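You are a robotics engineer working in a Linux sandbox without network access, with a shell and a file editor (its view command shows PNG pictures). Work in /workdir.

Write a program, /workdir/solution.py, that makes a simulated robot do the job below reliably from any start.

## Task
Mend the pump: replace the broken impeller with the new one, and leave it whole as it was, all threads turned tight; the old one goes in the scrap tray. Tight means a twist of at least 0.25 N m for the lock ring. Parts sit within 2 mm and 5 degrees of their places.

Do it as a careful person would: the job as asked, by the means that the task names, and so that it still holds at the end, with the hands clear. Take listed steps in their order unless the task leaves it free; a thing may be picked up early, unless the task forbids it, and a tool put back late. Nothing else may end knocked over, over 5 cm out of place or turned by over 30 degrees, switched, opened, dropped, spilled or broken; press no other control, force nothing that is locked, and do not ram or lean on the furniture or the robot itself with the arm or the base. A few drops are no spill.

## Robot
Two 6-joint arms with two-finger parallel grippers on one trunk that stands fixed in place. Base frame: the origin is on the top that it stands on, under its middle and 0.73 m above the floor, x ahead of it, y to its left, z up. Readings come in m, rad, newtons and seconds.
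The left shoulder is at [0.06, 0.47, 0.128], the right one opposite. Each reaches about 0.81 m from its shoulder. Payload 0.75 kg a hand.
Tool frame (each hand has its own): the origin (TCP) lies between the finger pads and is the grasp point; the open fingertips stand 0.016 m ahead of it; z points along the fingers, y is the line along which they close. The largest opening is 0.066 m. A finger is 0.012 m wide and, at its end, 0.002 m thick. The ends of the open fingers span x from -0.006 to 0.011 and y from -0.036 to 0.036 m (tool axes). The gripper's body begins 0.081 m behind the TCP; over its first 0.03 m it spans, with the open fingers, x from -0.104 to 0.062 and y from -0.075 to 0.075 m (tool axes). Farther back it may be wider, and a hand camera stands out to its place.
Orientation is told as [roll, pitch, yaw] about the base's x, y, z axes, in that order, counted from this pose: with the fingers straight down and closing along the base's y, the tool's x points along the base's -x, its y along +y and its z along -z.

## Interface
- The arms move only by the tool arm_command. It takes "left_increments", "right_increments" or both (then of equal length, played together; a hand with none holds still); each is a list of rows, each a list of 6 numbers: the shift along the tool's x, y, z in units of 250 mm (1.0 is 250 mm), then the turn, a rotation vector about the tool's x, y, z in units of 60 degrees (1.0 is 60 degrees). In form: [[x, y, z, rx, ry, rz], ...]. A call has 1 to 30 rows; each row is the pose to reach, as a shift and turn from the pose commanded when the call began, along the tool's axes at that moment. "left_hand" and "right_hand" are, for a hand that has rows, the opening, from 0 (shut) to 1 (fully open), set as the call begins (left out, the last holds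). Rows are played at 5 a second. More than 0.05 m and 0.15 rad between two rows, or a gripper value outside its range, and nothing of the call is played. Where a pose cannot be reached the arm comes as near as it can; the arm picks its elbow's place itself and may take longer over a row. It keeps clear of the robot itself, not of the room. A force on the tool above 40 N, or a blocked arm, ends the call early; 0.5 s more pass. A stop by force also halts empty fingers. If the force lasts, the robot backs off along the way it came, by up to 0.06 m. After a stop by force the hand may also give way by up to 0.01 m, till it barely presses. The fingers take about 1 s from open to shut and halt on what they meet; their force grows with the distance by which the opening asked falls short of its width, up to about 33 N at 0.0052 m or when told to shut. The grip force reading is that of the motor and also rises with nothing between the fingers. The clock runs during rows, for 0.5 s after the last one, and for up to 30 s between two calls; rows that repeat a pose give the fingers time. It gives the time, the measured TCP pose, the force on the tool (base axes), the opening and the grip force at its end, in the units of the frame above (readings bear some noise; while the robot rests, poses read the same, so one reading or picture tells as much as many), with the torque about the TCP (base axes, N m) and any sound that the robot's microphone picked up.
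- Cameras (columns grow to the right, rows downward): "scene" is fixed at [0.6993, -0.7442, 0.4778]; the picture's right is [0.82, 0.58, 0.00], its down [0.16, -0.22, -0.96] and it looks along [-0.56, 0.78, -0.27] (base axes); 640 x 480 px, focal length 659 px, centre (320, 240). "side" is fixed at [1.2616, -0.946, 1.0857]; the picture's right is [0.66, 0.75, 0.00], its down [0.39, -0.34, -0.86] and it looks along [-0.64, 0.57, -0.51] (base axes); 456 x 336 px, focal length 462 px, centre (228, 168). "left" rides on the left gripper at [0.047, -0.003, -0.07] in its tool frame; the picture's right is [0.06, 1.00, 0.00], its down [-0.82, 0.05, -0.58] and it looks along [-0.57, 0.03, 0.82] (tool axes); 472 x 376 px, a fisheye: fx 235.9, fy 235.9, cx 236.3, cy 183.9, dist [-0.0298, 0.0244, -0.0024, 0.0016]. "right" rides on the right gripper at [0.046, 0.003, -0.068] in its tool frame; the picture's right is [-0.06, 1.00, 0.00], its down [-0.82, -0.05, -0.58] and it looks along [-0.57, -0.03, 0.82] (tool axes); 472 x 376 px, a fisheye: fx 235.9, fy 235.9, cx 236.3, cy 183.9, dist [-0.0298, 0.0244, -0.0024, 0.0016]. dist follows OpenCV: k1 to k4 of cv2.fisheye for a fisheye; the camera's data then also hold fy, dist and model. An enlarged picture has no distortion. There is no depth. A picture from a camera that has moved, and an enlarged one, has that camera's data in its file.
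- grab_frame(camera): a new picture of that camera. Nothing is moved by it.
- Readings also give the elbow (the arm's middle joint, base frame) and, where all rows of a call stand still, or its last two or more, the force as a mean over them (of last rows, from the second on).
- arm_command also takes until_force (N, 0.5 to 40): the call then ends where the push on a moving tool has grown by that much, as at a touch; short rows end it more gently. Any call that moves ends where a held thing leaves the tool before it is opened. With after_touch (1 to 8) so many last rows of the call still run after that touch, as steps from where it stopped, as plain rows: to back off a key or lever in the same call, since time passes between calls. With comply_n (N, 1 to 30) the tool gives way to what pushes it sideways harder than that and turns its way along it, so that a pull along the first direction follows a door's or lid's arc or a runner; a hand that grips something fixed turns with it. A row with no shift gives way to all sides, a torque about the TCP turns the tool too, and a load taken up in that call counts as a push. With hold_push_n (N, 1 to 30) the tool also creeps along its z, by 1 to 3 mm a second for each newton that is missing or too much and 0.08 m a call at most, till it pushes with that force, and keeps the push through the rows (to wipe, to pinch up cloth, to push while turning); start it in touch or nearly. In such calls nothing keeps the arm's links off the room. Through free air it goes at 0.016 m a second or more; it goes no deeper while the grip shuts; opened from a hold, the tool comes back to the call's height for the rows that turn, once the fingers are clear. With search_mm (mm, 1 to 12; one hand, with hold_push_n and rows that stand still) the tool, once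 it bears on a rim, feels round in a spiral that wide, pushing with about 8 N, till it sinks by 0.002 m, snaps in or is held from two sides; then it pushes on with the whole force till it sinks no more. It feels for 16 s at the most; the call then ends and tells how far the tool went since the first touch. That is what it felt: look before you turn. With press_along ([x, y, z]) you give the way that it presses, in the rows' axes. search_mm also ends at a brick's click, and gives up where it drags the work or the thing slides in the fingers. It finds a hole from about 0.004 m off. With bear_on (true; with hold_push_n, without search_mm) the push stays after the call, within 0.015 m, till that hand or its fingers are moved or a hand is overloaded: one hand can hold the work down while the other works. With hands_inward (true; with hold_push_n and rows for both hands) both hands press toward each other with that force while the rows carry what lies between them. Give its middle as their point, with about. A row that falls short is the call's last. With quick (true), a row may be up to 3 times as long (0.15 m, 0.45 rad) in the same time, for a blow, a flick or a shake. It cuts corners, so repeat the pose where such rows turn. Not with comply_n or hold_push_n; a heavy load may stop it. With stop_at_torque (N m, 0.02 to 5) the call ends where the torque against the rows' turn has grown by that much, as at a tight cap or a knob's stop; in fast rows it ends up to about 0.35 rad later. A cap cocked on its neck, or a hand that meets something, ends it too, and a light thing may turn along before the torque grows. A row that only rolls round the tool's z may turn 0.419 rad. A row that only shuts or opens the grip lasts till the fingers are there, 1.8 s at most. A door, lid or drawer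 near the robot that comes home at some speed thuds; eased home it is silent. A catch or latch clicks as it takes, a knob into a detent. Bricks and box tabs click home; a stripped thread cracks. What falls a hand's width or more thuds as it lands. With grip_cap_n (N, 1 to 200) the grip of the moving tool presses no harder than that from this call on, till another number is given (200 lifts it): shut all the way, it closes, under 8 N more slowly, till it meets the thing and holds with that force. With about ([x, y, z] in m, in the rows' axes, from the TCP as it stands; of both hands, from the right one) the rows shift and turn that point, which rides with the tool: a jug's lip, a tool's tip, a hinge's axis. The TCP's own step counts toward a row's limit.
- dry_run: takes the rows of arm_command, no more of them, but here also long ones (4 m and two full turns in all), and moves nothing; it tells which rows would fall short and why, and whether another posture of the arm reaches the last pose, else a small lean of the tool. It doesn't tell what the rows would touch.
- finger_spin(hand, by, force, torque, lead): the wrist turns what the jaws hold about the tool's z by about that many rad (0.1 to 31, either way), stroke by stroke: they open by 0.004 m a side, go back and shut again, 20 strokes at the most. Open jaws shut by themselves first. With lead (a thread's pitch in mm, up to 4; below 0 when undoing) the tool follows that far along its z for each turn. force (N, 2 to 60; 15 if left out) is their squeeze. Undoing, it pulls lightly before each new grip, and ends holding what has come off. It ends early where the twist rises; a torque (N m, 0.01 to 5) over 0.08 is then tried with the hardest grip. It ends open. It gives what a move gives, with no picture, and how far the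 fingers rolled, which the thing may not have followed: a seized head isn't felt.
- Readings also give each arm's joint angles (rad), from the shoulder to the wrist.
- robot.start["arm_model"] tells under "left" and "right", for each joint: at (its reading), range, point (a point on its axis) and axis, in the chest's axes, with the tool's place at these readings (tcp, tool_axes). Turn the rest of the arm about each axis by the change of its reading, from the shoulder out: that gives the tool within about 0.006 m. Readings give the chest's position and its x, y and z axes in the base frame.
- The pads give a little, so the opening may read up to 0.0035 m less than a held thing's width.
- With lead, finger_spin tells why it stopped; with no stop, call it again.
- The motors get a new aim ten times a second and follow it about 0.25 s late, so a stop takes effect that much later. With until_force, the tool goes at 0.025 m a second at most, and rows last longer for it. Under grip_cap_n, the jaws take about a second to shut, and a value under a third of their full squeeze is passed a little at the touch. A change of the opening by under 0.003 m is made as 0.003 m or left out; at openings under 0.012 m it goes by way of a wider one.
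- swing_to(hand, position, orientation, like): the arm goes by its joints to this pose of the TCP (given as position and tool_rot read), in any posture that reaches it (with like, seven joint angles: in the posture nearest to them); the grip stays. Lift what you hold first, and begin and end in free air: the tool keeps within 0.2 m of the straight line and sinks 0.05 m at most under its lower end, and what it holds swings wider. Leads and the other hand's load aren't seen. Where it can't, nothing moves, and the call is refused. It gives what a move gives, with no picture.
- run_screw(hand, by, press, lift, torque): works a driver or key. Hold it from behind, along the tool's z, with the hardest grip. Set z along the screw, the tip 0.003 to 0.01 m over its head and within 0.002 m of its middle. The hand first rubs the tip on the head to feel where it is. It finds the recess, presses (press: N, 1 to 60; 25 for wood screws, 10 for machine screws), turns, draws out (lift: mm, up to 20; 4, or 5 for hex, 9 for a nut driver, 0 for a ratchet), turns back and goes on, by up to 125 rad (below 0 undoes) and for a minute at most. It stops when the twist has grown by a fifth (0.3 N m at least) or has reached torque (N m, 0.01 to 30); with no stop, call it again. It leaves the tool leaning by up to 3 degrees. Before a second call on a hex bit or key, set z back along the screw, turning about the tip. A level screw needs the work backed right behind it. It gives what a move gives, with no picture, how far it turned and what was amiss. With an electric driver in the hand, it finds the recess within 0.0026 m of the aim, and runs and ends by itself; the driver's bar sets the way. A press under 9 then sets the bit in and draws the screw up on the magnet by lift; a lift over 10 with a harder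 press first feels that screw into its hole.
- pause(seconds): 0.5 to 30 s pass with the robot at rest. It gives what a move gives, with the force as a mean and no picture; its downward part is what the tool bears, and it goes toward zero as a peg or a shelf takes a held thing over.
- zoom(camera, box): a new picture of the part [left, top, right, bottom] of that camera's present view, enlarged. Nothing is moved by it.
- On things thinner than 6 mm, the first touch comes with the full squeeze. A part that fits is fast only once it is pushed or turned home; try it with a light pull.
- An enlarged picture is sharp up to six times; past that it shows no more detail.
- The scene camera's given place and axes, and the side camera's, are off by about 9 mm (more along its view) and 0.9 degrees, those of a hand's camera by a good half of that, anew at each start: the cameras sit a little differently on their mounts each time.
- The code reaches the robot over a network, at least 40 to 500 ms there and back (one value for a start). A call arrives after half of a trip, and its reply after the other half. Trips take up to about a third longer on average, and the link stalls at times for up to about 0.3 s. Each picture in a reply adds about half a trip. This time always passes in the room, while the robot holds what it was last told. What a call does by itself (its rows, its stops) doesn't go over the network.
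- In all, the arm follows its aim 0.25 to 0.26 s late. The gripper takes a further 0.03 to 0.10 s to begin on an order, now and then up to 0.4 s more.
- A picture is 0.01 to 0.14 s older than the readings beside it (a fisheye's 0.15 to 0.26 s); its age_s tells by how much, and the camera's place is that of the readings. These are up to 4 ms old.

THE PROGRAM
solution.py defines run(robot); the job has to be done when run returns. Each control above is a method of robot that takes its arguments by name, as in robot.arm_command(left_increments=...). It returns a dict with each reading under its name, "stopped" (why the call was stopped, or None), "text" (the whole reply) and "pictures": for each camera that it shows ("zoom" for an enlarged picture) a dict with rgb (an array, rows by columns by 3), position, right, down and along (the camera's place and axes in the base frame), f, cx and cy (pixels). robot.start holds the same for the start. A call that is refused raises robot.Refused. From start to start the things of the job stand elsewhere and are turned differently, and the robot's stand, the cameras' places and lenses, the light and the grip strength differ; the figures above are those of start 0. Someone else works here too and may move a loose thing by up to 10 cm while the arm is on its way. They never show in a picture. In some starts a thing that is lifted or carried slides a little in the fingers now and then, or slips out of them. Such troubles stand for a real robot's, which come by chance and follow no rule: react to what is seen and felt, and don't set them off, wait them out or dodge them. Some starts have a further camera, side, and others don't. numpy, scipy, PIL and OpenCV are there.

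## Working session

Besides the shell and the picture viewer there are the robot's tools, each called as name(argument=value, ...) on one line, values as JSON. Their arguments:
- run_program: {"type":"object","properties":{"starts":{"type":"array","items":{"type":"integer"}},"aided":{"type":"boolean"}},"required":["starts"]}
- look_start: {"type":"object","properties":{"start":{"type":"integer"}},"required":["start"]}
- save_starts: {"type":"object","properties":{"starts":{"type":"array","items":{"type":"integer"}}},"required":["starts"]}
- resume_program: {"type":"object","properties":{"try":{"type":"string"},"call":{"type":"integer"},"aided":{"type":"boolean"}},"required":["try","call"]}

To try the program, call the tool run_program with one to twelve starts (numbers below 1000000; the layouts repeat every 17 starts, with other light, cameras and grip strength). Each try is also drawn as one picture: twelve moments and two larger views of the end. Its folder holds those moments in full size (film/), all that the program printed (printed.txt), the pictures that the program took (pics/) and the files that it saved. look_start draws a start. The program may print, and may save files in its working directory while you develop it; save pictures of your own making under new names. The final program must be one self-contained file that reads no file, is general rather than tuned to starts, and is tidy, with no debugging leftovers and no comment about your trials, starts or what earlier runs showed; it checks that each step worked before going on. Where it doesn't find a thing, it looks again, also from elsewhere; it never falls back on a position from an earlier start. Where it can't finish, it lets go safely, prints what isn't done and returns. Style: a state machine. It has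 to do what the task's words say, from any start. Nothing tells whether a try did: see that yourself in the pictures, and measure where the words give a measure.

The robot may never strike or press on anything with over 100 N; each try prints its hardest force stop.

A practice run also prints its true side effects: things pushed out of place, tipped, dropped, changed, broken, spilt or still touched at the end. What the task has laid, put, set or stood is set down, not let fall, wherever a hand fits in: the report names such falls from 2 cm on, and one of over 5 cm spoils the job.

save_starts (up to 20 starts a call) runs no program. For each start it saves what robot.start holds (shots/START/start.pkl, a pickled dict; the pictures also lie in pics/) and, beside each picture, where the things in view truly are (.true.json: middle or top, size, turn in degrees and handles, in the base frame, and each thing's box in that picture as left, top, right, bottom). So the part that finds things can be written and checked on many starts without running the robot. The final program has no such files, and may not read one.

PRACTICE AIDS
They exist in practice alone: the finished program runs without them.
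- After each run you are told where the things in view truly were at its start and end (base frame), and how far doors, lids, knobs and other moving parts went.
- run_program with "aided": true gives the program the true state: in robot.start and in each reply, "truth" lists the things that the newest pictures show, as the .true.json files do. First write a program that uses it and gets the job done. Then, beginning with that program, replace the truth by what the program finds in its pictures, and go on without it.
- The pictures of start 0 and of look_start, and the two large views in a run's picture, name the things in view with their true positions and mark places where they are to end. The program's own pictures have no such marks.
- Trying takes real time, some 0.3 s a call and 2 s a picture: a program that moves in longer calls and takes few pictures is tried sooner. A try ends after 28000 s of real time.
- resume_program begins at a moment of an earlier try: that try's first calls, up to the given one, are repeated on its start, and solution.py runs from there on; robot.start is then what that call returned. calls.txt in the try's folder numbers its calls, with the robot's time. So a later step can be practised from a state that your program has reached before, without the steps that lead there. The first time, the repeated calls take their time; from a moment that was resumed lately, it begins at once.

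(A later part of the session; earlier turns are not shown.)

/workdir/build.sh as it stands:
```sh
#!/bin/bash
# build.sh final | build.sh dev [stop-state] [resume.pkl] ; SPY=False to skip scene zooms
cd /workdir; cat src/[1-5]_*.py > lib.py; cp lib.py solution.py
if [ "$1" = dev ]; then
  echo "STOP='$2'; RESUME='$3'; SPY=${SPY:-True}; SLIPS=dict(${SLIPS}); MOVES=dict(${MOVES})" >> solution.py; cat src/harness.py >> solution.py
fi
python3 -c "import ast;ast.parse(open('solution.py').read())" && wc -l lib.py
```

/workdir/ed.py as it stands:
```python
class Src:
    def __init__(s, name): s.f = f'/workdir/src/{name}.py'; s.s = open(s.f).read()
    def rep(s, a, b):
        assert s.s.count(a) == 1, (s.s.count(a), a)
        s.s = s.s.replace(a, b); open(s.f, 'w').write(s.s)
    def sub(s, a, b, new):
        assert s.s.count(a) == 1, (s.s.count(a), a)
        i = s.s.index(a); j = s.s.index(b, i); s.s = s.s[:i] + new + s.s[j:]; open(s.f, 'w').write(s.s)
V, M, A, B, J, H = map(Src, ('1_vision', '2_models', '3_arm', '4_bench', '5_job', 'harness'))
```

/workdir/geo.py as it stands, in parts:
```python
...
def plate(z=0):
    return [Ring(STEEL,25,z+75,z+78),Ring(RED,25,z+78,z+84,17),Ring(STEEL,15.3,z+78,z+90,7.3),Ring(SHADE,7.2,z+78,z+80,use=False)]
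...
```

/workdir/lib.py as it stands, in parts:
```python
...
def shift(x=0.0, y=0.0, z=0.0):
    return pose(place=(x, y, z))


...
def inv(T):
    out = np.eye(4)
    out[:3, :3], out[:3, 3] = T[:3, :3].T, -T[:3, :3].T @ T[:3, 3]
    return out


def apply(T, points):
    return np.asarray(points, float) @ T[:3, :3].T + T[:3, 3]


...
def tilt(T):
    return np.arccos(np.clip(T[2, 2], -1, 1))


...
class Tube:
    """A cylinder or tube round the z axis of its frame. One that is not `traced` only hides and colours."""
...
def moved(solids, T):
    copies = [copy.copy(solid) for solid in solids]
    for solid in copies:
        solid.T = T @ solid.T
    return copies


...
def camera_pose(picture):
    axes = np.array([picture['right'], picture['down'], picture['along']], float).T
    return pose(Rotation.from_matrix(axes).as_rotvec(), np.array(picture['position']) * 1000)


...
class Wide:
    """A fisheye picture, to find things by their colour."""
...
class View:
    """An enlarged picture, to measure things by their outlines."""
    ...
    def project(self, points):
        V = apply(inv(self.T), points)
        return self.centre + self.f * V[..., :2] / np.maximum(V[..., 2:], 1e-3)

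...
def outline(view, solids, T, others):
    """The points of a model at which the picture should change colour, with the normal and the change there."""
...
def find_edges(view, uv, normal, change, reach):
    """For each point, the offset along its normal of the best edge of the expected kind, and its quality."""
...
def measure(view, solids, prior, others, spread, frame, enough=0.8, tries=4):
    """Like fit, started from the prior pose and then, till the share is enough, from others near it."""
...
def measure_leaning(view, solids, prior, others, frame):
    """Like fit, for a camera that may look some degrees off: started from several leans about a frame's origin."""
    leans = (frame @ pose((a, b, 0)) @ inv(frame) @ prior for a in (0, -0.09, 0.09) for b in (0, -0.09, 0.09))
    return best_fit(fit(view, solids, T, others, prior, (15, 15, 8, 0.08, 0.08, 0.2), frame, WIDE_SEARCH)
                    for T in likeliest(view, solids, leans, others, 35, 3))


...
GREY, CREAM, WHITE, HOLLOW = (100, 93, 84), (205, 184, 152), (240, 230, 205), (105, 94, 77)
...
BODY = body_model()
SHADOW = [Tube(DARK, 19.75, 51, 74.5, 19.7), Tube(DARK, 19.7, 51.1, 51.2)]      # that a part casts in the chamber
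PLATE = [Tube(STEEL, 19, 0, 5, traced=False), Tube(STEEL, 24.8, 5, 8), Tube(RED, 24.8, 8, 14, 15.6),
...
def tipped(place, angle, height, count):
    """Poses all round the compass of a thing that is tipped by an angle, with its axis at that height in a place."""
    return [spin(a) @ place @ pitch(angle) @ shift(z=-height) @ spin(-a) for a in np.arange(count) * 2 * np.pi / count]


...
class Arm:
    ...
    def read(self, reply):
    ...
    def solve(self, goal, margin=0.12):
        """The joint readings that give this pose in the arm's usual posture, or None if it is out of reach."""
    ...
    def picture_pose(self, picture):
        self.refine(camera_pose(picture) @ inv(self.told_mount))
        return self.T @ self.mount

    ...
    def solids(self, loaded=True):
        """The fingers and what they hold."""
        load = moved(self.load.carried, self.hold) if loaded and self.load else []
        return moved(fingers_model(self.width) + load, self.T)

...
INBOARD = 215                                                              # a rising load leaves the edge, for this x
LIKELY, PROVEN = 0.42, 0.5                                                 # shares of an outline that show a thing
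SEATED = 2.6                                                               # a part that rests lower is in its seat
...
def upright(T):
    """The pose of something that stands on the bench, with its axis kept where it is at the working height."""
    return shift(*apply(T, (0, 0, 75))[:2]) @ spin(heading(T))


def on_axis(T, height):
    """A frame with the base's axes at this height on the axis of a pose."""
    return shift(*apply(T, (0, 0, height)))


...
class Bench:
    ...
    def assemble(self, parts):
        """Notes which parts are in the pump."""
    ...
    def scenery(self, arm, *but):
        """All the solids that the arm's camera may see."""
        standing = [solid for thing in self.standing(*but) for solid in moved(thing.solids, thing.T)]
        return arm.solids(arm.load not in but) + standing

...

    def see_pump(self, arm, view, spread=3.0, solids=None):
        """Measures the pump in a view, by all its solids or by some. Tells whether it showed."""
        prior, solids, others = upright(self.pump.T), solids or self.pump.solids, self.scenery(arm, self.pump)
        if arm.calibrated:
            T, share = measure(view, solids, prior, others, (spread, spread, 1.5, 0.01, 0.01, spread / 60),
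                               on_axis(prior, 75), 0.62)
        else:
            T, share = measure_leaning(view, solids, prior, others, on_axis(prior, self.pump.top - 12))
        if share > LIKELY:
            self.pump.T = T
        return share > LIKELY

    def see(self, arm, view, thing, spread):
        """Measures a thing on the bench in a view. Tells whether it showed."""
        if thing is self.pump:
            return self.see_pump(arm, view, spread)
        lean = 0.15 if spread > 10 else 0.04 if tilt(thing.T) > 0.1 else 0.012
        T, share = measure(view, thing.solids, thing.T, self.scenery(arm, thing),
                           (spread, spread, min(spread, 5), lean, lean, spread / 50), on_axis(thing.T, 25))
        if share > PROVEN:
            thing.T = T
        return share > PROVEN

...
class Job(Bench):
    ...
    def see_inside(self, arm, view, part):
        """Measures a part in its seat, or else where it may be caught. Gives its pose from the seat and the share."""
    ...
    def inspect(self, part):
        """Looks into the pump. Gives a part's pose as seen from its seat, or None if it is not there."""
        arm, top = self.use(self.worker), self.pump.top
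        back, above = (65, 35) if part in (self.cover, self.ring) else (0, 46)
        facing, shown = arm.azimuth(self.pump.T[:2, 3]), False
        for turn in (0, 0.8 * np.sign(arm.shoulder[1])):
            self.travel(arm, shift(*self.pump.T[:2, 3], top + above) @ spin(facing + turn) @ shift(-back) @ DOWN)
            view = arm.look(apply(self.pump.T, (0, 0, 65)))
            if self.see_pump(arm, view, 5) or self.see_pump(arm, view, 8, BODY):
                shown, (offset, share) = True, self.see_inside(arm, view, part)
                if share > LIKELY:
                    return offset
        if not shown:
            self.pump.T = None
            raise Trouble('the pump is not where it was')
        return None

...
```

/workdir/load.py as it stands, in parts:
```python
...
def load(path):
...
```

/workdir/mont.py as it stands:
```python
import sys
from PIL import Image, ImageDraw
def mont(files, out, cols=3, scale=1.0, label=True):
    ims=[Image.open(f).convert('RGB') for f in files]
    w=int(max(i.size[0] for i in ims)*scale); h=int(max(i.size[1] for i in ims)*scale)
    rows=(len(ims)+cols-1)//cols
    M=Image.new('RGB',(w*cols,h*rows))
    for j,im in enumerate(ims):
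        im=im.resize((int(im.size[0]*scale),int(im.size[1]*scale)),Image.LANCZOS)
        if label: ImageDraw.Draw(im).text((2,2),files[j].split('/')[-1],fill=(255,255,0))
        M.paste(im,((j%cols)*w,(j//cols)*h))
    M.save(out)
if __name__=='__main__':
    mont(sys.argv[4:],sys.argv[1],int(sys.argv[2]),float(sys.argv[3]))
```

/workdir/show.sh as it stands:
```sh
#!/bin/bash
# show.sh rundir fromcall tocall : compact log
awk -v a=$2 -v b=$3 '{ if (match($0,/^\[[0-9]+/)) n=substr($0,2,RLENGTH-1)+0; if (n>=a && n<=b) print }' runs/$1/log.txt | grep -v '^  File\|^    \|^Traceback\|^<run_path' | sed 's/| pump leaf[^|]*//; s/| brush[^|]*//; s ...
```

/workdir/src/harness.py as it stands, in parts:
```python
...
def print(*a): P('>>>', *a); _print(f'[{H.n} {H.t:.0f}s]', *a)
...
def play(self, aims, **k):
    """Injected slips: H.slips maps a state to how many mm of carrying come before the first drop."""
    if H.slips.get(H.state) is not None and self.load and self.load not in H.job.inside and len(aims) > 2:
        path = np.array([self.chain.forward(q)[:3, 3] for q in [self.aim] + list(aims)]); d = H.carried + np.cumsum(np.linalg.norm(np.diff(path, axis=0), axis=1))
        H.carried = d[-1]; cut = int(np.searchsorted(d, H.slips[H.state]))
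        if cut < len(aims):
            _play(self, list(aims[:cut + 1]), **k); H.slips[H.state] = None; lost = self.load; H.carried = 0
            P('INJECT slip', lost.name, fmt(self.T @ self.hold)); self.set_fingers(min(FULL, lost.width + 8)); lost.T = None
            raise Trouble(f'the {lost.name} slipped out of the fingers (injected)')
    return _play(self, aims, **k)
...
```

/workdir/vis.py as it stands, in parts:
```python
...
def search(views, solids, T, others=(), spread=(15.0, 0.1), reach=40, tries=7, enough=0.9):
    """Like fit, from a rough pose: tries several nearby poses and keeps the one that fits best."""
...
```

```bash
cd /workdir; sed -n 40,400p src/1_vision.py
```

```text
def inv(T):
    out = np.eye(4)
    out[:3, :3], out[:3, 3] = T[:3, :3].T, -T[:3, :3].T @ T[:3, 3]
    return out


def apply(T, points):
    return np.asarray(points, float) @ T[:3, :3].T + T[:3, 3]


def twist(T):
    """The origin and the rotation vector of a pose, as six numbers."""
    return np.r_[T[:3, 3], Rotation.from_matrix(T[:3, :3]).as_rotvec()]


def unit(v):
    return v / np.maximum(np.linalg.norm(v, axis=-1, keepdims=True), 1e-12)


def heading(T):
    """The yaw of a pose, told by its y axis."""
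    return np.arctan2(-T[0, 1], T[1, 1])


def tilt(T):
    return np.arccos(np.clip(T[2, 2], -1, 1))


def wrap(angle):
    return (angle + np.pi) % (2 * np.pi) - np.pi


DOWN = pitch(np.pi)


# ---------------------------------------------------------------- solids

class Tube:
    """A cylinder or tube round the z axis of its frame. One that is not `traced` only hides and colours."""

    def __init__(self, colour, radius, low, high, bore=0.0, T=np.eye(4), traced=True):
        self.colour, self.radius, self.low, self.high, self.bore = colour, radius, low, high, bore
        self.T, self.traced = T, traced

    def hit(self, eye, rays):
        best = np.full(len(rays), np.inf)
        with np.errstate(all='ignore'):
            for z in (self.low, self.high):
                t = (z - eye[2]) / rays[:, 2]
                r = np.hypot(eye[0] + t * rays[:, 0], eye[1] + t * rays[:, 1])
                best = np.where((t > 0) & (r <= self.radius) & (r >= self.bore) & (t < best), t, best)
            a, b = (rays[:, :2] ** 2).sum(1), rays[:, :2] @ eye[:2]
            for r, sign in ((self.radius, -1), (self.bore, 1)):
                if r > 0:
                    t = (-b + sign * np.sqrt(b * b - a * (eye[:2] @ eye[:2] - r * r))) / a
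                    z = eye[2] + t * rays[:, 2]
                    best = np.where((t > 0) & (z >= self.low) & (z <= self.high) & (t < best), t, best)
        return best

    def edges(self, eye):
        a = (np.arange(56) + 0.5) * 2 * np.pi / 56
        radial = np.c_[np.cos(a), np.sin(a), 0 * a]
        points = [radial * r + [0, 0, z] for r in (self.radius, self.bore) if r > 0 for z in (self.low, self.high)]
        ways = [np.cross([0, 0, 1], radial)] * len(points)
        if self.high - self.low > 5:
            half = np.arccos(self.radius / max(np.hypot(eye[0], eye[1]), self.radius))
            z = self.low + (np.arange(8) + 0.5) / 8 * (self.high - self.low)
            for b in np.arctan2(eye[1], eye[0]) + np.array([-half, half]):
                points.append(np.c_[0 * z + self.radius * np.cos(b), 0 * z + self.radius * np.sin(b), z])
                ways.append(np.tile([0.0, 0.0, 1.0], (len(z), 1)))
        return np.concatenate(points), np.concatenate(ways)


class Block:
    """A convex solid between two faces with the same number of corners."""

    def __init__(self, colour, low, high, traced=True, spacing=4.0):
        self.colour, self.T, self.traced = colour, np.eye(4), traced
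        low, high = np.array(low, float), np.array(high, float)
        self.planes = np.unique(ConvexHull(np.r_[low, high]).equations.round(6), axis=0)
        points, ways = [], []
        for a, b in [*zip(low, np.roll(low, 1, 0)), *zip(high, np.roll(high, 1, 0)), *zip(low, high)]:
            n = int(np.clip(np.linalg.norm(b - a) / spacing, 1, 24))
            points.append(a + ((np.arange(n) + 0.5) / n)[:, None] * (b - a))
            ways.append(np.tile(unit(b - a), (n, 1)))
        self.points, self.ways = np.concatenate(points), np.concatenate(ways)

    def hit(self, eye, rays):
        slope = rays @ self.planes[:, :3].T
        slope = np.where(np.abs(slope) < 1e-9, 1e-9, slope)
        t = -(self.planes[:, :3] @ eye + self.planes[:, 3]) / slope
        near, far = np.where(slope < 0, t, -np.inf).max(1), np.where(slope > 0, t, np.inf).min(1)
        return np.where((near <= far) & (near > 0), near, np.inf)

    def edges(self, eye):
        return self.points, self.ways


def box(colour, x, y, z, **options):
    face = [(x[0], y[0]), (x[1], y[0]), (x[1], y[1]), (x[0], y[1])]
    return Block(colour, [(*p, z[0]) for p in face], [(*p, z[1]) for p in face], **options)


def moved(solids, T):
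    copies = [copy.copy(solid) for solid in solids]
    for solid in copies:
        solid.T = T @ solid.T
    return copies


def raised(solids, z):
    return moved(solids, shift(z=z))


# ---------------------------------------------------------------- pictures

BENCH, STEEL = (112, 127, 108), (140, 131, 122)
NARROW_SEARCH, WIDE_SEARCH = (8, 5, 3, 2), (12, 8, 5, 3, 2)     # pixels, in the rounds of a fit
CELL = 2.0
GRID = np.stack(np.meshgrid(np.arange(-100, 480, CELL), np.arange(-500, 500, CELL), indexing='ij'), -1)


def tone(rgb):
    """Brightness and two colour differences on a log scale, so that shade mostly shifts the first."""
    g = np.log(np.asarray(rgb, np.float32) + 18)
    return np.stack([0.6 * g.mean(-1), 1.3 * (g[..., 0] - g[..., 1]), g[..., 2] - g[..., :2].mean(-1)], -1)


def camera_pose(picture):
    axes = np.array([picture['right'], picture['down'], picture['along']], float).T
    return pose(Rotation.from_matrix(axes).as_rotvec(), np.array(picture['position']) * 1000)


def fisheye(picture, points):
    """The pixels of points that are given in the frame of a fisheye camera."""
    angle = np.arccos(np.clip(unit(points)[..., 2:], -1, 1))
    bent = angle * (1 + sum(k * angle ** (2 * n + 2) for n, k in enumerate(picture['dist'])))
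    return unit(points[..., :2]) * bent * [picture['f'], picture['fy']] + [picture['cx'] - 0.5, picture['cy'] - 0.5]


def hue(rgb):
    """Brightness, greenness and warmth. Warmth counts little, since it changes between light and shade."""
    return tone(rgb) @ np.array([[1, 0, 0], [0, 0.84, 0.55], [0, 0.22, -0.34]], np.float32).T


class Wide:
    """A fisheye picture, to find things by their colour."""

    def __init__(self, picture, T, hand):
        self.picture, self.T, self.hand = picture, T, hand
        self.hue = hue(cv2.GaussianBlur(picture['rgb'].astype(np.float32), (0, 0), 1.0))
        for leeway in (0.1, 0.06):      # the bench sets the white balance
            tint = self.hue - hue(BENCH)
            tint = tint[(np.linalg.norm(tint[..., 1:], axis=-1) < leeway) & (tint[..., 0] > -0.4)]
            if len(tint) > 2000:
                self.hue[..., 1:] -= np.median(tint[:, 1:], 0)

    def from_above(self, colour, leeway, height):
        """For each cell of the grid at this height: 1 where it shows the colour, -1 for another, 0 out of sight."""
        difference = self.hue - hue(colour)
        alike = (np.linalg.norm(difference[..., 1:], axis=-1) < leeway) & (difference[..., 0] > -0.8)
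        points, eye = np.dstack([GRID, np.full(GRID.shape[:2], height)]), self.T[:3, 3]
        uv, rays = fisheye(self.picture, apply(inv(self.T), points)).astype(np.float32), unit(points - eye)
        seen = (rays[..., 2] < -0.5) & np.isinf(cast(self.hand, eye, rays.reshape(-1, 3))[0]).reshape(rays.shape[:2])
        return cv2.remap(2 * alike.astype(np.float32) - 1, uv[..., 0], uv[..., 1], cv2.INTER_LINEAR) * seen

    def bare_bench(self):
        return self.from_above(BENCH, 0.085, 0) > 0

    def patches(self, colour, size, height, least):
        """The poses of the patches of this colour, best first. With one size they are round spots of that radius;
        with two, oblongs of that half length and half width that stand amid the bench."""
        def mean(image, mask):
            return cv2.filter2D(image, -1, (mask / mask.sum()).astype(np.float32), borderType=cv2.BORDER_CONSTANT)

        alike = self.from_above(colour, max(0.09, 0.42 * np.linalg.norm((hue(colour) - hue(STEEL))[1:])), height)
        span = np.arange(-60, 61) * CELL
        around = np.stack(np.meshgrid(span, span, indexing='ij'), -1)
        if len(size) == 1:
            yaws, reach, alike = [0.0], np.linalg.norm(around, axis=-1) / size[0], np.maximum(alike, 0)
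            scores = [mean(alike, reach < 1) - 2 * mean(alike, np.abs(reach - 2) < 0.4)]
        else:
            yaws, bench = np.arange(24) * np.pi / 24, self.from_above(BENCH, 0.09, height)
            outside = [(np.abs(around @ spin(yaw)[:2, :2]) - size).max(-1) for yaw in yaws]
            scores = [(1 + mean(alike, out < 0)) * (1 + mean(bench, np.abs(out - 9) < 6)) / 4 - 0.25 for out in outside]
        score = cv2.GaussianBlur(np.max(scores, 0), (0, 0), 1.5)
        peaks = np.argwhere((score == cv2.dilate(score, np.ones((size[0], size[0])))) & (score > least))
        return [shift(*GRID[i, j]) @ spin(yaws[np.argmax([s[i, j] for s in scores])])
                for i, j in sorted(peaks, key=lambda peak: -score[tuple(peak)])]


class View:
    """An enlarged picture, to measure things by their outlines."""

    def __init__(self, picture, T):
        self.T, self.f, self.centre = T, float(picture['f']), np.array([picture['cx'], picture['cy']]) - 0.5
        self.size = np.array(picture['rgb'].shape[1::-1])
        self.rgb = cv2.GaussianBlur(picture['rgb'].astype(np.float32), (0, 0), 0.9)
        self.tone = tone(self.rgb)

    def project(self, points):
        V = apply(inv(self.T), points)
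        return self.centre + self.f * V[..., :2] / np.maximum(V[..., 2:], 1e-3)

    def rays(self, uv):
        V = np.concatenate([(uv - self.centre) / self.f, np.ones(uv.shape[:-1] + (1,))], -1)
        return unit(V) @ self.T[:3, :3].T


def sample(image, uv):
    at = np.asarray(uv, np.float32)
    return cv2.remap(image, at[..., 0], at[..., 1], cv2.INTER_LINEAR, borderMode=cv2.BORDER_REPLICATE)


def cast(solids, eye, rays):
    """The distance and tone of the first solid on each ray; the bench's tone where there is none."""
    depth, colour = np.full(len(rays), np.inf), np.tile(np.array(BENCH, float), (len(rays), 1))
    for solid in solids:
        W = inv(solid.T)
        t = solid.hit(apply(W, eye), rays @ W[:3, :3].T)
        colour[t < depth] = solid.colour
        depth = np.minimum(depth, t)
    return depth, tone(colour)


def outline(view, solids, T, others):
    """The points of a model at which the picture should change colour, with the normal and the change there."""
    eye, placed = view.T[:3, 3], moved(solids, T)
    edges = [(s.T, *s.edges(apply(inv(s.T), eye))) for s in placed if s.traced]
    points = np.concatenate([apply(S, p) for S, p, _ in edges])
    ways = np.concatenate([w @ S[:3, :3].T for S, _, w in edges])
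    uv = view.project(points)
    normal = unit(view.project(points + 0.1 * ways) - uv)[:, ::-1] * [-1, 1]
    keep = np.flatnonzero(((uv > 3) & (uv < view.size - 4)).all(1) & ((points - eye) @ view.T[:3, 2] > 10))
    keep = keep[np.unique(np.c_[uv[keep] // 4, normal[keep].round()], axis=0, return_index=True)[1]]
    points, uv, normal = points[keep], uv[keep], normal[keep]
    depth, tones = cast(placed + others, eye, view.rays(np.concatenate([uv + k * normal for k in (0.2, -0.2, 2, -2)])))
    depth, tones = depth.reshape(4, len(uv)), tones.reshape(4, len(uv), 3)
    change, distance = tones[0] - tones[1], np.linalg.norm(points - eye, axis=1)
    visible = (depth[:2].min(0) > distance - 3.5) & (np.abs(depth[:2] - distance).min(0) < 5)
    clear = (np.linalg.norm(change, axis=1) > 0.12) & (np.abs(tones[2:] - tones[:2]).sum((0, 2)) < 0.01)
    return points[visible & clear], normal[visible & clear], unit(change[visible & clear])


def edge_strength(view, uv, normal, change):
    step = sample(view.tone, uv + 1.3 * normal[:, None]) - sample(view.tone, uv - 1.3 * normal[:, None])
    along = (step * change[:, None]).sum(-1)
    return np.maximum(along, 0) * np.clip(along / (np.linalg.norm(step, axis=-1) + 1e-6), 0, 1)


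def find_edges(view, uv, normal, change, reach):
    """For each point, the offset along its normal of the best edge of the expected kind, and its quality."""
    offsets = np.arange(-reach - 1, reach + 1.1, 0.5)
    strength = edge_strength(view, uv[:, None] + offsets[:, None] * normal[:, None], normal, change)
    peaks = strength[:, 1:-1] * (strength[:, 1:-1] >= strength[:, :-2]) * (strength[:, 1:-1] > strength[:, 2:])
    k = np.argmax(peaks / (peaks + 0.15) * np.exp(-0.5 * (offsets[1:-1] / (reach + 1)) ** 2), 1)
    best, fine = peaks[np.arange(len(uv)), k], np.arange(-2, 2.1, 0.5)
    at = uv[:, None] + (offsets[k + 1, None] + fine)[..., None] * normal[:, None]
    step = sample(view.rgb, at + normal[:, None]) - sample(view.rgb, at - normal[:, None])
    weight = (step * unit(step[:, 4])[:, None]).sum(-1)
    weight = np.maximum(weight - 0.6 * weight.max(1, keepdims=True), 0) + 1e-9
    return offsets[k + 1] + weight @ fine / weight.sum(1), best ** 2 / (best ** 2 + 0.04 ** 2)


def slide(view, solids, T, others, reach):
    """The pose moved across the picture, by up to `reach` mm, to where its outline fits best, and a score."""
    points, normal, change = outline(view, solids, T, others)
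    if len(points) < 10:
        return T, 0.0
    few = np.linspace(0, len(points) - 1, min(len(points), 160)).astype(int)
    middle, eye = points.mean(0), view.T[:3, 3]
    distance = np.linalg.norm(middle - eye)
    n = int(np.clip(reach * view.f / distance / 2, 2, 40))
    steps = np.stack(np.meshgrid(*[2.0 * np.arange(-n, n + 1)] * 2), -1).reshape(-1, 2)
    strength = edge_strength(view, view.project(points[few])[:, None] + steps, normal[few], change[few])
    score = cv2.GaussianBlur((strength / (strength + 0.06)).mean(0).reshape(2 * n + 1, -1), (0, 0), 0.8)
    way = view.rays(view.project(middle) + steps[np.argmax(score)])
    return shift(*(eye + way * distance - middle)) @ T, float(score.max())


def likeliest(view, solids, guesses, others, reach, count=4):
    """The few poses that fit best after sliding."""
    slid = sorted((slide(view, solids, T, others, reach) for T in guesses), key=lambda guess: -guess[1])
    return [T for T, _ in slid[:count]]


def best_fit(fits):
    return max(fits, key=lambda pose_and_share: pose_and_share[1])


def has_colour(view, solids, T, others):
    """Tells whether the picture shows a model's own colours where it lies, rather than those of what is behind it.
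    The picture as a whole sets the white balance."""
    uv = np.stack(np.meshgrid(*[np.arange(2.0, n, 5) for n in view.size]), -1).reshape(-1, 2)
    own, behind = (cast(scene, view.T[:3, 3], view.rays(uv))[1][:, 1:] for scene in (moved(solids, T) + others, others))
    telling = np.linalg.norm(own - behind, axis=1) > 0.25
    shown = sample(view.tone, uv[None])[0, :, 1:]
    nearness = ((shown - np.median(shown - own, 0) - (own + behind) / 2) * (own - behind)).sum(1)[telling]
    return len(nearness) < 30 or (nearness > 0).mean() > 0.4


def fit(view, solids, T, others, prior, spread, frame, reaches):
    """Moves a model till its outline lies on the picture's edges. It may plausibly lie `spread` (three lengths and
    three angles, along and about the axes of `frame`) from the prior pose. Gives the pose and the share found."""
    stiffness, share = 1 / np.array(spread, float) ** 2, 0.0
    for reach in reaches:
        points, normal, change = outline(view, solids, T, others)
        if len(points) < 10:
            return T, 0.0
        uv, own = view.project(points), apply(inv(T), points)
        offset, quality = find_edges(view, uv, normal, change, reach)
        seen = uv + offset[:, None] * normal
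        for scale in np.array([0.6, 0.4, 0.3, 0.3]) * reach:
            points = apply(T, own)
            V = apply(inv(view.T), points)
            miss = ((seen - view.project(points)) * normal).sum(1)
            pull = np.c_[normal, -(normal * V[:, :2]).sum(1) / V[:, 2]] * (view.f / V[:, 2:])
            pull = pull @ view.T[:3, :3].T @ frame[:3, :3]
            J = np.c_[pull, np.cross(apply(inv(frame), points), pull)]
            weight = 0.3 * quality / (1 + (miss / scale) ** 2) ** 2
            strayed = twist(inv(frame) @ T @ inv(prior) @ frame)
            x = np.linalg.solve(np.diag(stiffness) + J.T @ (weight[:, None] * J),
                                J.T @ (weight * miss) - stiffness * strayed)
            T = frame @ pose(x[3:], x[:3]) @ inv(frame) @ T
        share = float((quality * (np.abs(miss) < 1.3)).mean())
    return T, share


def measure(view, solids, prior, others, spread, frame, enough=0.8, tries=4):
    """Like fit, started from the prior pose and then, till the share is enough, from others near it."""
    best = fit(view, solids, prior, others, prior, spread, frame, NARROW_SEARCH)
    rng = np.random.default_rng(0)
    for k in range(tries):
        if best[1] > enough:
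            break
        x = rng.normal(size=6) * spread * (0.7 if k else 0)
        guess = frame @ pose(x[3:], x[:3]) @ inv(frame) @ prior
        guess = slide(view, solids, guess, others, 2.5 * max(spread[:3]))[0]
        best = best_fit([best, fit(view, solids, guess, others, prior, spread, frame, WIDE_SEARCH)])
    return best


def measure_leaning(view, solids, prior, others, frame):
    """Like fit, for a camera that may look some degrees off: started from several leans about a frame's origin."""
    leans = (frame @ pose((a, b, 0)) @ inv(frame) @ prior for a in (0, -0.09, 0.09) for b in (0, -0.09, 0.09))
    return best_fit(fit(view, solids, T, others, prior, (15, 15, 8, 0.08, 0.08, 0.2), frame, WIDE_SEARCH)
                    for T in likeliest(view, solids, leans, others, 35, 3))
```

```bash
cd /workdir; python3 mont.py /tmp/m.png 4 0.8 runs/061_start428/m0179_41_see_pump.jpg runs/061_start428/m0179_42_see_pump.jpg runs/061_start428/m0181_44_see_pump.jpg runs/061_start428/m0195_49_identify.jpg $(ls runs/061_start424/m018[6-9]*see_pump.jpg runs/061_start424/m019[0-1]*see_pump.jpg | head -4); grep -c . runs/061_start428/log.txt; grep "see_pump pump" runs/061_start428/log.txt | head -40 | awk '{print $1,$5}' | tr '\n' ' '; echo; for d in runs/059_start* runs/056_start*; do grep "see_pump pump" $d/log.txt | grep -v leaning | awk '{print $5}' | sort -n | awk '{a[NR]=$1} END{printf "%s/%s ", a[1], a[int(NR/2)]}'; done
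```

```text
429
[10 0.69 [10 0.69 [10 0.31 [10 0.27 [12 0.66 [14 0.67 [16 0.65 [18 0.71 [20 0.55 [22 0.60 [24 0.67 [36 0.58 [38 0.72 [40 0.60 [52 0.59 [62 0.58 [76 0.57 [90 0.57 [106 0.63 [126 0.56 [128 0.59 [130 0.71 [132 0.62 [160 0.63 [162 0.59 [165 0.54 [179 0.37 [181 0.32 [232 0.65 [232 0.17 [232 0.66 [232 0.21 [235 0.26 [237 0.30 [287 0.62 [287 0.62 [287 0.18 [287 0.19 [290 0.25 [292 0.32 
0.51/0.58 0.53/0.64 0.54/0.64 0.55/0.60 0.51/0.55 0.53/0.61 0.56/0.65 0.56/0.60 0.51/0.63 0.54/0.63 0.55/0.63 0.51/0.61 0.55/0.62 0.53/0.62 0.54/0.62 0.50/0.62 0.51/0.61 0.54/0.64 0.55/0.62 0.51/0.63 0.57/0.63 0.53/0.63 0.59/0.67 0.26/0.52 
```

View /tmp/m.png

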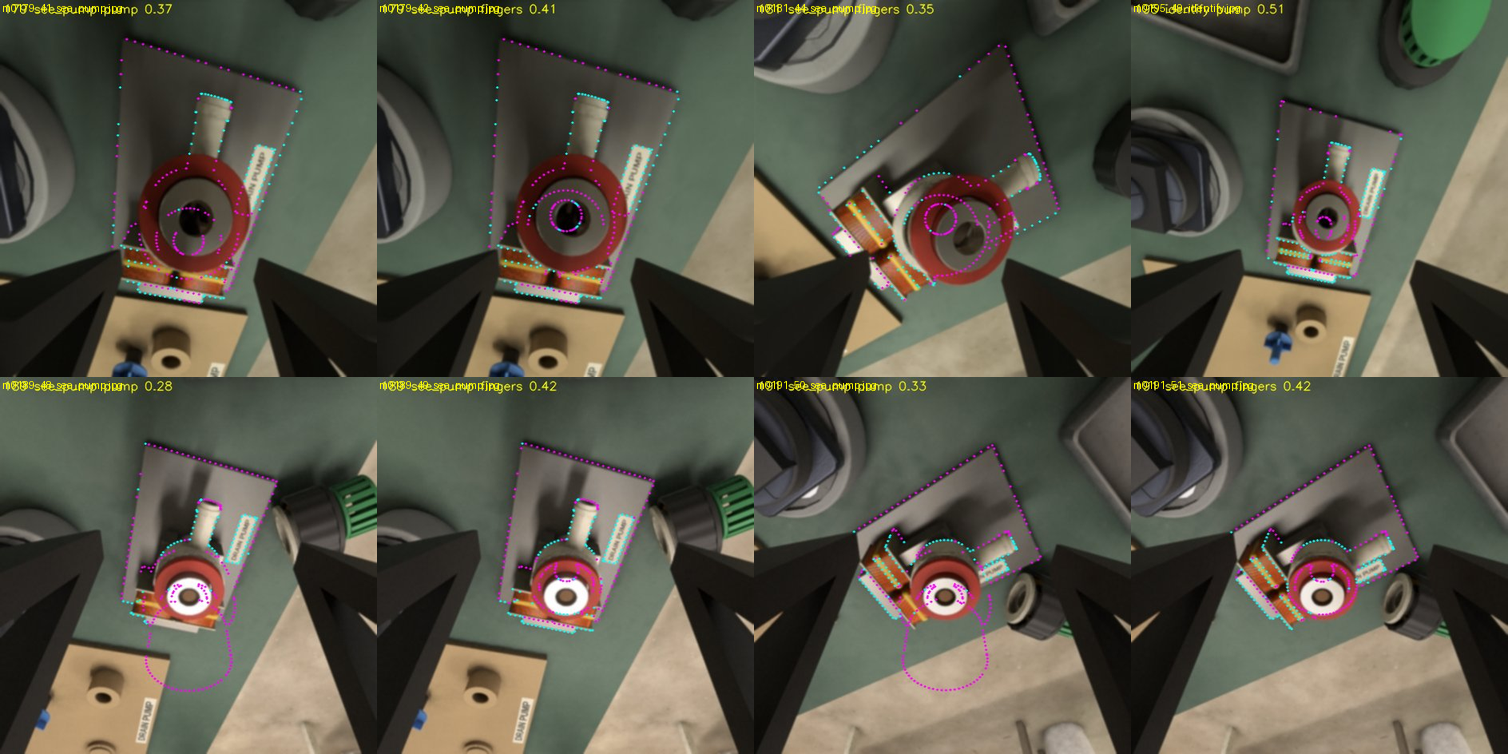

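```bash
cd /workdir; cat load.py; ls runs/061_start428/pics | head -8; ls runs/061_start428/pics | wc -l; ls runs/061_start428/*.pkl; cat runs/061_start428/pics/$(ls runs/061_start428/pics | grep zoom.json | sed -n 30p) | head -c 900; grep -c "zoom\|grab" runs/061_start428/calls.txt
```

```text
import pickle
from lib import *
np.set_printoptions(suppress=True, precision=1, linewidth=200)
def fmt(T): return f'{T[:3,3].round(1)} t{np.degrees(tilt(T)):.1f} y{np.degrees(heading(T)):.0f}'
def load(path):
    D = pickle.load(open(path, 'rb'))
    class R:
        Refused = Exception
        start = {**D['start'], 'pictures': {a['side']: a['lens'] for a in D['arms']}}
    job = Job(R())
    for a, d in zip(job.arms, D['arms']): a.__dict__.update(d)
    job.worker = next((a for a in job.arms if a.side == D['worker']), None); job.bare = D['bare']
    by = {t.name: t for t in job.things}
    job.ring.seat = D['things']['lock ring']['seat']
    job.assemble([by[n] for n in D['inside']])
    for n, d in D['things'].items(): by[n].T = d['T']
    return job
000_left.json
000_left.png
000_right.json
000_right.png
000_scene.json
000_scene.png
000_side.json
000_side.png
328
runs/061_start428/state_open_top_124.pkl
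runs/061_start428/state_open_top_34.pkl
runs/061_start428/state_prepare_0.pkl
runs/061_start428/state_remove_plate_157.pkl
runs/061_start428/state_remove_plate_177.pkl
runs/061_start428/state_remove_plate_232.pkl
runs/061_start428/state_remove_plate_287.pkl
runs/061_start428/state_remove_plate_342.pkl
runs/061_start428/state_remove_plate_397.pkl
runs/061_start428/state_remove_plate_452.pkl
runs/061_start428/state_survey_4.pkl
{"position": [0.1664, 0.027, 0.1769], "right": [0.7003, -0.7128, 0.0387], "down": [-0.6183, -0.5787, 0.5318], "along": [-0.3567, -0.3963, -0.846], "f": 316.5, "cx": 231.6, "cy": 374.6, "age_s": 0.174}160
```

```bash
cd /workdir; cat >> load.py <<'EOF'
import glob, json, os
from PIL import Image
def picture(run, call):
    calls = [l.split() for l in open(f'runs/{run}/calls.txt') if l[0].isdigit()]
    k = sum(1 for c in calls if int(c[0]) <= call and c[3] in ('zoom', 'grab_frame'))
    f = glob.glob(f'runs/{run}/pics/{k:03d}_*.json')[0]
    p = json.load(open(f)); p['rgb'] = np.array(Image.open(f[:-4] + 'png').convert('RGB')); return p
def job_at(run, call):
    return load(max((f for f in glob.glob(f'runs/{run}/state_*.pkl') if int(f.rsplit('_', 1)[1][:-4]) <= call), key=lambda f: int(f.rsplit('_', 1)[1][:-4])))
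def view_at(job, run, call, side=0, width=66):
    arm, p = job.arms[side], picture(run, call)
    q = arm.solve(arm.base @ camera_pose(p) @ inv(arm.told_mount), -0.3); arm.q = q + arm.bias if q is not None else arm.q; arm.width = width
    T = arm.picture_pose(p)
    return arm, (Wide(p, T, arm.solids()) if 'dist' in p else View(p, T))
def drawn(view, solids, T, others, label):
    im = np.clip(view.rgb, 0, 255).astype(np.uint8).copy()
    p, n, c = outline(view, solids, T, others)
    if len(p) >= 10:
        uv = view.project(p); off, q = find_edges(view, uv, n, c, 2)
        for u, o, qq in zip(uv, off, q): cv2.circle(im, tuple((u * 16).round().astype(int).tolist()), 14, (0, 255, 255) if qq > .5 and abs(o) < 1.3 else (255, 0, 255), -1, cv2.LINE_AA, 4)
    cv2.putText(im, label, (4, 30), 0, 0.55, (255, 255, 0), 1, cv2.LINE_AA); return im
def sheet(ims, cols, scale=0.8, out='/tmp/m.png'):
    ims = [cv2.resize(i, (int(472 * scale),) * 2, interpolation=cv2.INTER_AREA) for i in ims]; ims += [ims[0] * 0] * (-len(ims) % cols)
    Image.fromarray(np.vstack([np.hstack(ims[i:i + cols]) for i in range(0, len(ims), cols)])).save(out)
EOF
cat > /tmp/v1.py <<'EOF'
import sys; sys.path.insert(0, '/workdir')
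from load import *
import re
veil = lambda r, lo, hi: BODY + [Tube(GREY, r, lo, hi, traced=False)]
cases = [('061_start428', 179), ('061_start428', 181), ('061_start424', 189), ('061_start424', 191)]
for r in ('422', '423', '425', '426', '427', '432', '434', '429'):
    L = open(f'runs/061_start{r}/log.txt').read(); m = re.search(r'\[(\d+) \d+s\]\s+see_pump pump \S+ d', L[L.rindex('INJECT slip'):]); cases.append((f'061_start{r}', int(m.group(1))))
for run, call in cases:
    job = job_at(run, call); arm, view = view_at(job, run, call)
    prior = upright(job.pump.T); others = job.scenery(arm, job.pump); out = []
    for S in (BODY, veil(27, 50, 92), veil(34, 66, 100)):
        T, s = measure(view, S, prior, others, (8, 8, 1.5, .01, .01, 8 / 60), on_axis(prior, 75), 0.62)
        neg = max(measure(view, S, shift(*d) @ prior, others, (8, 8, 1.5, .01, .01, 8 / 60), on_axis(shift(*d) @ prior, 75), 0.62)[1] for d in ((40, 0), (0, 45), (-35, -30), (0, -40)))
        out.append(f'{s:.2f} {(T[:2,3]-prior[:2,3]).round(1)} neg {neg:.2f}')
    print(run, call, *out, sep=' | ')
EOF
python3 /tmp/v1.py
```

```text
Traceback (most recent call last):
  File "/tmp/v1.py", line 9, in <module>
    job = job_at(run, call); arm, view = view_at(job, run, call)
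                                         ~~~~~~~^^^^^^^^^^^^^^^^
  File "/workdir/load.py", line 28, in view_at
    arm, p = job.arms[side], picture(run, call)
                             ~~~~~~~^^^^^^^^^^^
  File "/workdir/load.py", line 23, in picture
    f = glob.glob(f'runs/{run}/pics/{k:03d}_*.json')[0]
        ~~~~~~~~~~~~~~~~~~~~~~~~~~~~~~~~~~~~~~~~~~~~^^^
IndexError: list index out of range
```

```bash
cd /workdir; ls runs/061_start428/pics | grep json | sed -n 1,16p | tr '\n' ' '; grep "zoom\|grab" runs/061_start428/calls.txt | head -12 | tr '\n' ';'; head -3 runs/061_start428/calls.txt
```

```text
000_left.json 000_right.json 000_scene.json 000_side.json 004_zoom.json 005_zoom.json 008_left.json 011_left.json 012_zoom.json 015_zoom.json 017_zoom.json 020_zoom.json 023_zoom.json 025_zoom.json 028_zoom.json 030_zoom.json 3 7.7 s zoom;4 8.3 s zoom;6 13.2 s grab_frame;9 17.3 s grab_frame;10 17.7 s zoom;12 24.6 s zoom;14 27.8 s zoom;16 34.0 s zoom;18 41.2 s zoom;20 45.6 s zoom;22 49.5 s zoom;24 53.0 s zoom;1 3.9 s arm_command
2 7.5 s arm_command
3 7.7 s zoom
```

```bash
cd /workdir; python3 - <<'EOF'
s = open('load.py').read()
s = s.replace("f = glob.glob(f'runs/{run}/pics/{k:03d}_*.json')[0]", "f = sorted((f for f in glob.glob(f'runs/{run}/pics/*.json') if '/000_' not in f and 'true' not in f), key=lambda f: int(os.path.basename(f).split('_')[0]))[k - 1]")
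open('load.py', 'w').write(s)
EOF
python3 /tmp/v1.py
```

```text
061_start428 | 179 | 0.40 [ 0.4 -0.2] neg 0.17 | 0.51 [ 0.4 -0.2] neg 0.17 | 0.59 [-0.2  0.4] neg 0.19
061_start428 | 181 | 0.34 [0.2 0.1] neg 0.18 | 0.41 [0.1 0.1] neg 0.23 | 0.45 [0.1 0.1] neg 0.20
061_start424 | 189 | 0.41 [-0.2  0.1] neg 0.23 | 0.48 [-0.3  0.9] neg 0.25 | 0.43 [-1.  1.] neg 0.27
061_start424 | 191 | 0.42 [0.2 0.2] neg 0.44 | 0.55 [-0.5  0.3] neg 0.50 | 0.50 [-1.1  0.2] neg 0.27
061_start422 | 134 | 0.50 [0.5 0.5] neg 0.50 | 0.54 [0.4 0.8] neg 0.29 | 0.53 [0.2 0.3] neg 0.51
061_start423 | 126 | 0.52 [ 0.1 -0. ] neg 0.30 | 0.57 [0.2 0.1] neg 0.29 | 0.55 [0.4 0.2] neg 0.29
061_start425 | 120 | 0.38 [-0.9 -0.1] neg 0.37 | 0.49 [-1.2  1.2] neg 0.26 | 0.44 [-0.8  1.4] neg 0.23
061_start426 | 124 | 0.36 [0.4 0.6] neg 0.22 | 0.42 [0.6 1.1] neg 0.26 | 0.41 [0.4 1.5] neg 0.25
061_start427 | 126 | 0.42 [-0. -1.] neg 0.23 | 0.53 [-0.2  0.3] neg 0.52 | 0.48 [0.1 0.7] neg 0.30
061_start432 | 124 | 0.39 [-0.  -1.4] neg 0.22 | 0.48 [-0.4 -0.4] neg 0.30 | 0.43 [-0.4 -0.2] neg 0.29
061_start434 | 130 | 0.39 [-0.9  1. ] neg 0.19 | 0.43 [-1.   1.5] neg 0.20 | 0.37 [-1.3  1.9] neg 0.22
061_start429 | 176 | 0.52 [ 0.4 -0.3] neg 0.20 | 0.56 [-0.2 -0. ] neg 0.35 | 0.57 [-0.3 -0. ] neg 0.45
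```

```bash
cd /workdir; python3 - <<'EOF'
from ed import *
M.rep("SHADOW = [", "VEILED = BODY + [Tube(GREY, 27, 50, 92, traced=False)]                          # whatever is in the chamber\nSHADOW = [")
B.sub("    def see_pump(self", "    def see(self", '''    def see_pump(self, arm, view, spread=3.0, veiled=False):
        """Measures the pump in a view, with or without what is in its chamber. Tells whether it showed."""
        solids, least = (VEILED, FAINT) if veiled else (self.pump.solids, LIKELY)
        prior, others = upright(self.pump.T), self.scenery(arm, self.pump)
        if arm.calibrated:
            T, share = measure(view, solids, prior, others, (spread, spread, 1.5, 0.01, 0.01, spread / 60),
                               on_axis(prior, 75), 0.62)
        else:
            T, share = measure_leaning(view, solids, prior, others, on_axis(prior, self.pump.top - 12))
        if share > least:
            self.pump.T = T
        return share > least

''')
B.rep("LIKELY, PROVEN = 0.42, 0.5                                                 #", "FAINT, LIKELY, PROVEN = 0.36, 0.42, 0.5                                    #")
J.rep("self.see_pump(arm, view, 8, BODY)", "self.see_pump(arm, view, 8, veiled=True)")
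EOF
./build.sh dev
cat > /tmp/v2.py <<'EOF'
import sys; sys.path.insert(0, '/workdir')
from load import *
ims = []
for call in (179, 181):
    run = '061_start428'; job = job_at(run, call); job.assemble([job.old, job.plate]); arm, view = view_at(job, run, call)
    print(job.see_pump(arm, view, 8, True))
    for name, per in (('old', job.plate.perches), ('in', tipped(shift(12, 0, 21), -0.33, 10, 8)), ('out', tipped(shift(12, 0, 21), 0.33, 10, 8))):
        job.plate.perches = per; off, s = job.see_inside(arm, view, job.plate)
        T = job.pump.T @ shift(z=70) @ off
        print(call, name, round(s, 2), apply(off, (0, 0, 10)) + [0, 0, 70], off[:3, 2].round(2).tolist(), np.degrees(tilt(off)))
        ims.append(drawn(view, job.plate.solids, T, moved(BODY, job.pump.T), f'{name} {s:.2f}'))
sheet(ims, 3)
EOF
python3 /tmp/v2.py
```

```text
1696 lib.py
True
179 old 0.81 [ 0.1 12.  90.1] [0.02, 0.23, 0.97] 13.236202257369834
179 in 0.8 [ 0.1 12.1 90.2] [0.02, 0.22, 0.98] 12.792091153028107
179 out 0.81 [ 0.1 12.  90.1] [0.02, 0.22, 0.97] 12.946107855206096
True
181 old 0.81 [-0.2 11.9 91.1] [0.03, 0.28, 0.96] 16.187456467627694
181 in 0.81 [-0.1 11.8 90.8] [0.03, 0.28, 0.96] 16.366730874170855
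181 out 0.81 [-0.1 11.9 90.8] [0.03, 0.28, 0.96] 16.390733235039914
```

View /tmp/m.png

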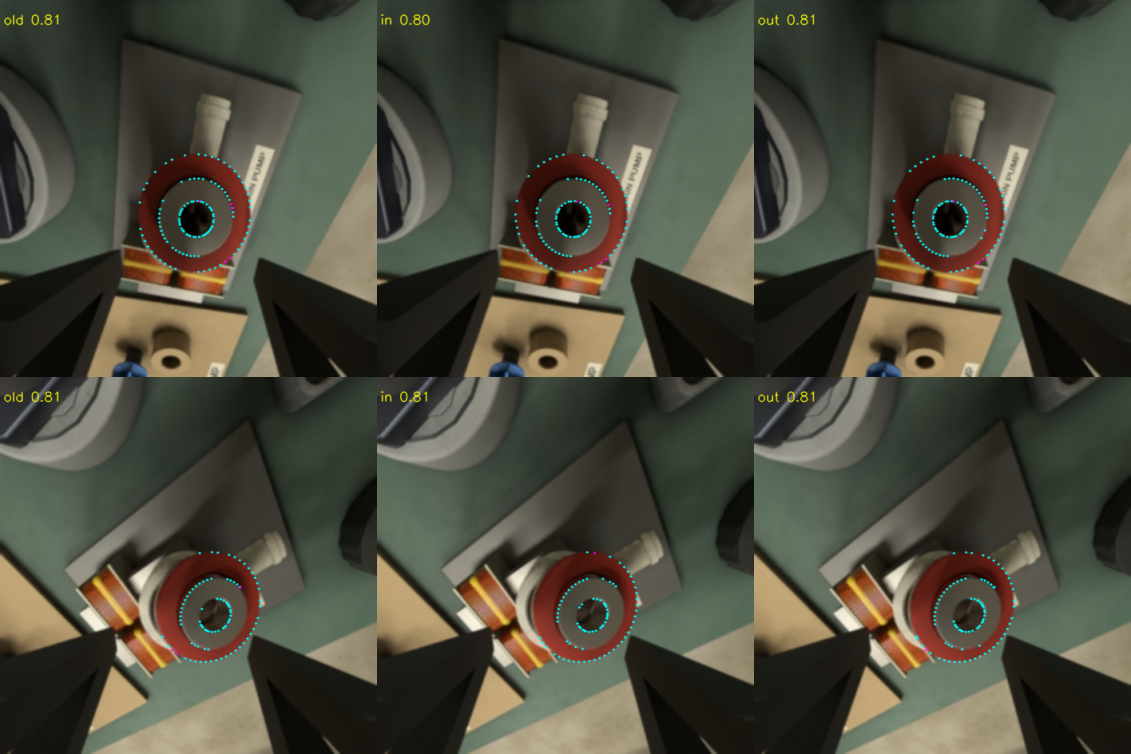

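```bash
cd /workdir; for s in 422 423 424 425 426 427 432 434; do echo "## $s"; ./show.sh 061_start$s 0 200 200 | sed -n '/INJECT slip/,$p' | grep "patches\|identify" | awk '/patches/{print} /identify/{if ($1!=l) print; l=$1}' | cut -c1-130 | head -5; done
```

```text
## 422
[138 236s] patches (85, 140, 89) [(90, 64, 0)]
[140 240s] patches (85, 140, 89) [(86, 68, 0)]
[141 240s] identify cover 0.23 d [ 0.7 -0.9 0.2 0. 0. -0. ] [85. 71.1 -1.3] t0.0 y-0
[143 244s] patches (85, 140, 89) [(100, 74, 0)]
[145 248s] patches (85, 140, 89) [(88, 70, 0)]
## 423
[130 245s] patches (85, 140, 89) [(242, 62, 0)]
[132 248s] patches (85, 140, 89) [(248, 64, 0)]
[133 248s] identify cover 0.23 d [ 0.5 -0.3 -1. 0.1 -0.1 0. ] [250.5 69.3 -2.2] t0.2 y0
[135 252s] patches (85, 140, 89) [(240, 78, 0)]
[137 256s] patches (85, 140, 89) [(246, 66, 0)]
## 424
[126 215s] patches (85, 140, 89) [(240, 124, 0)]
[128 217s] patches (85, 140, 89) [(242, 132, 0)]
[129 217s] identify cover 0.18 d [ 0.6 0.1 -3. -0.1 0. -0. ] [242.3 136.7 -4.1] t0.1 y-0
[131 221s] patches (85, 140, 89) [(236, 138, 0)]
[133 224s] patches (85, 140, 89) [(240, 134, 0)]
## 425
[124 226s] patches (85, 140, 89) [(52, 114, 0)]
[126 229s] patches (85, 140, 89) [(46, 126, 0)]
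[127 229s] identify cover 0.18 d [-1.9 0.3 -5.4 -0.1 0.1 0. ] [ 54.2 126.6 -5.5] t0.1 y0
[129 234s] patches (85, 140, 89) [(54, 130, 0)]
[131 237s] patches (85, 140, 89) [(48, 128, 0)]
## 426
[128 259s] patches (85, 140, 89) [(276, 40, 0)]
[130 263s] patches (85, 140, 89) [(286, 40, 0)]
[131 263s] identify cover 0.17 d [ 2.9 1.3 -2.1 -0. -0. -0. ] [286.8 44.7 -3.5] t0.0 y-0
[148 310s] patches (85, 140, 89) [(284, 8, 0)]
[150 314s] patches (85, 140, 89) [(290, 12, 0)]
## 427
[130 263s] patches (85, 140, 89) [(86, 94, 0)]
[132 266s] patches (85, 140, 89) [(80, 100, 0)]
[133 266s] identify cover 0.19 d [-3.8 -2.7 0.5 0.1 0.1 -0.1] [87.6 88.4 4.4] t0.1 y-0
[135 271s] patches (85, 140, 89) [(88, 108, 0)]
[137 275s] patches (85, 140, 89) [(82, 102, 0)]
## 432
[128 233s] patches (85, 140, 89) [(266, 140, 0)]
[130 237s] patches (85, 140, 89) [(270, 150, 0)]
[131 237s] identify cover 0.25 d [ 0.8 -0.7 -3.7 0. -0. -0.8] [264.7 150. -5. ] t0.0 y-1
[133 240s] patches (85, 140, 89) [(274, 148, 0)]
[135 243s] patches (85, 140, 89) [(270, 152, 0)]
## 434
[134 246s] patches (85, 140, 89) [(250, 102, 0)]
[136 250s] patches (85, 140, 89) [(252, 106, 0)]
[137 250s] identify cover 0.26 d [-1. 0.2 -0.4 -0.1 0. -0. ] [253.6 112.5 -1.7] t0.1 y-0
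[139 254s] patches (85, 140, 89) [(246, 114, 0)]
[141 257s] patches (85, 140, 89) [(252, 108, 0)]
```

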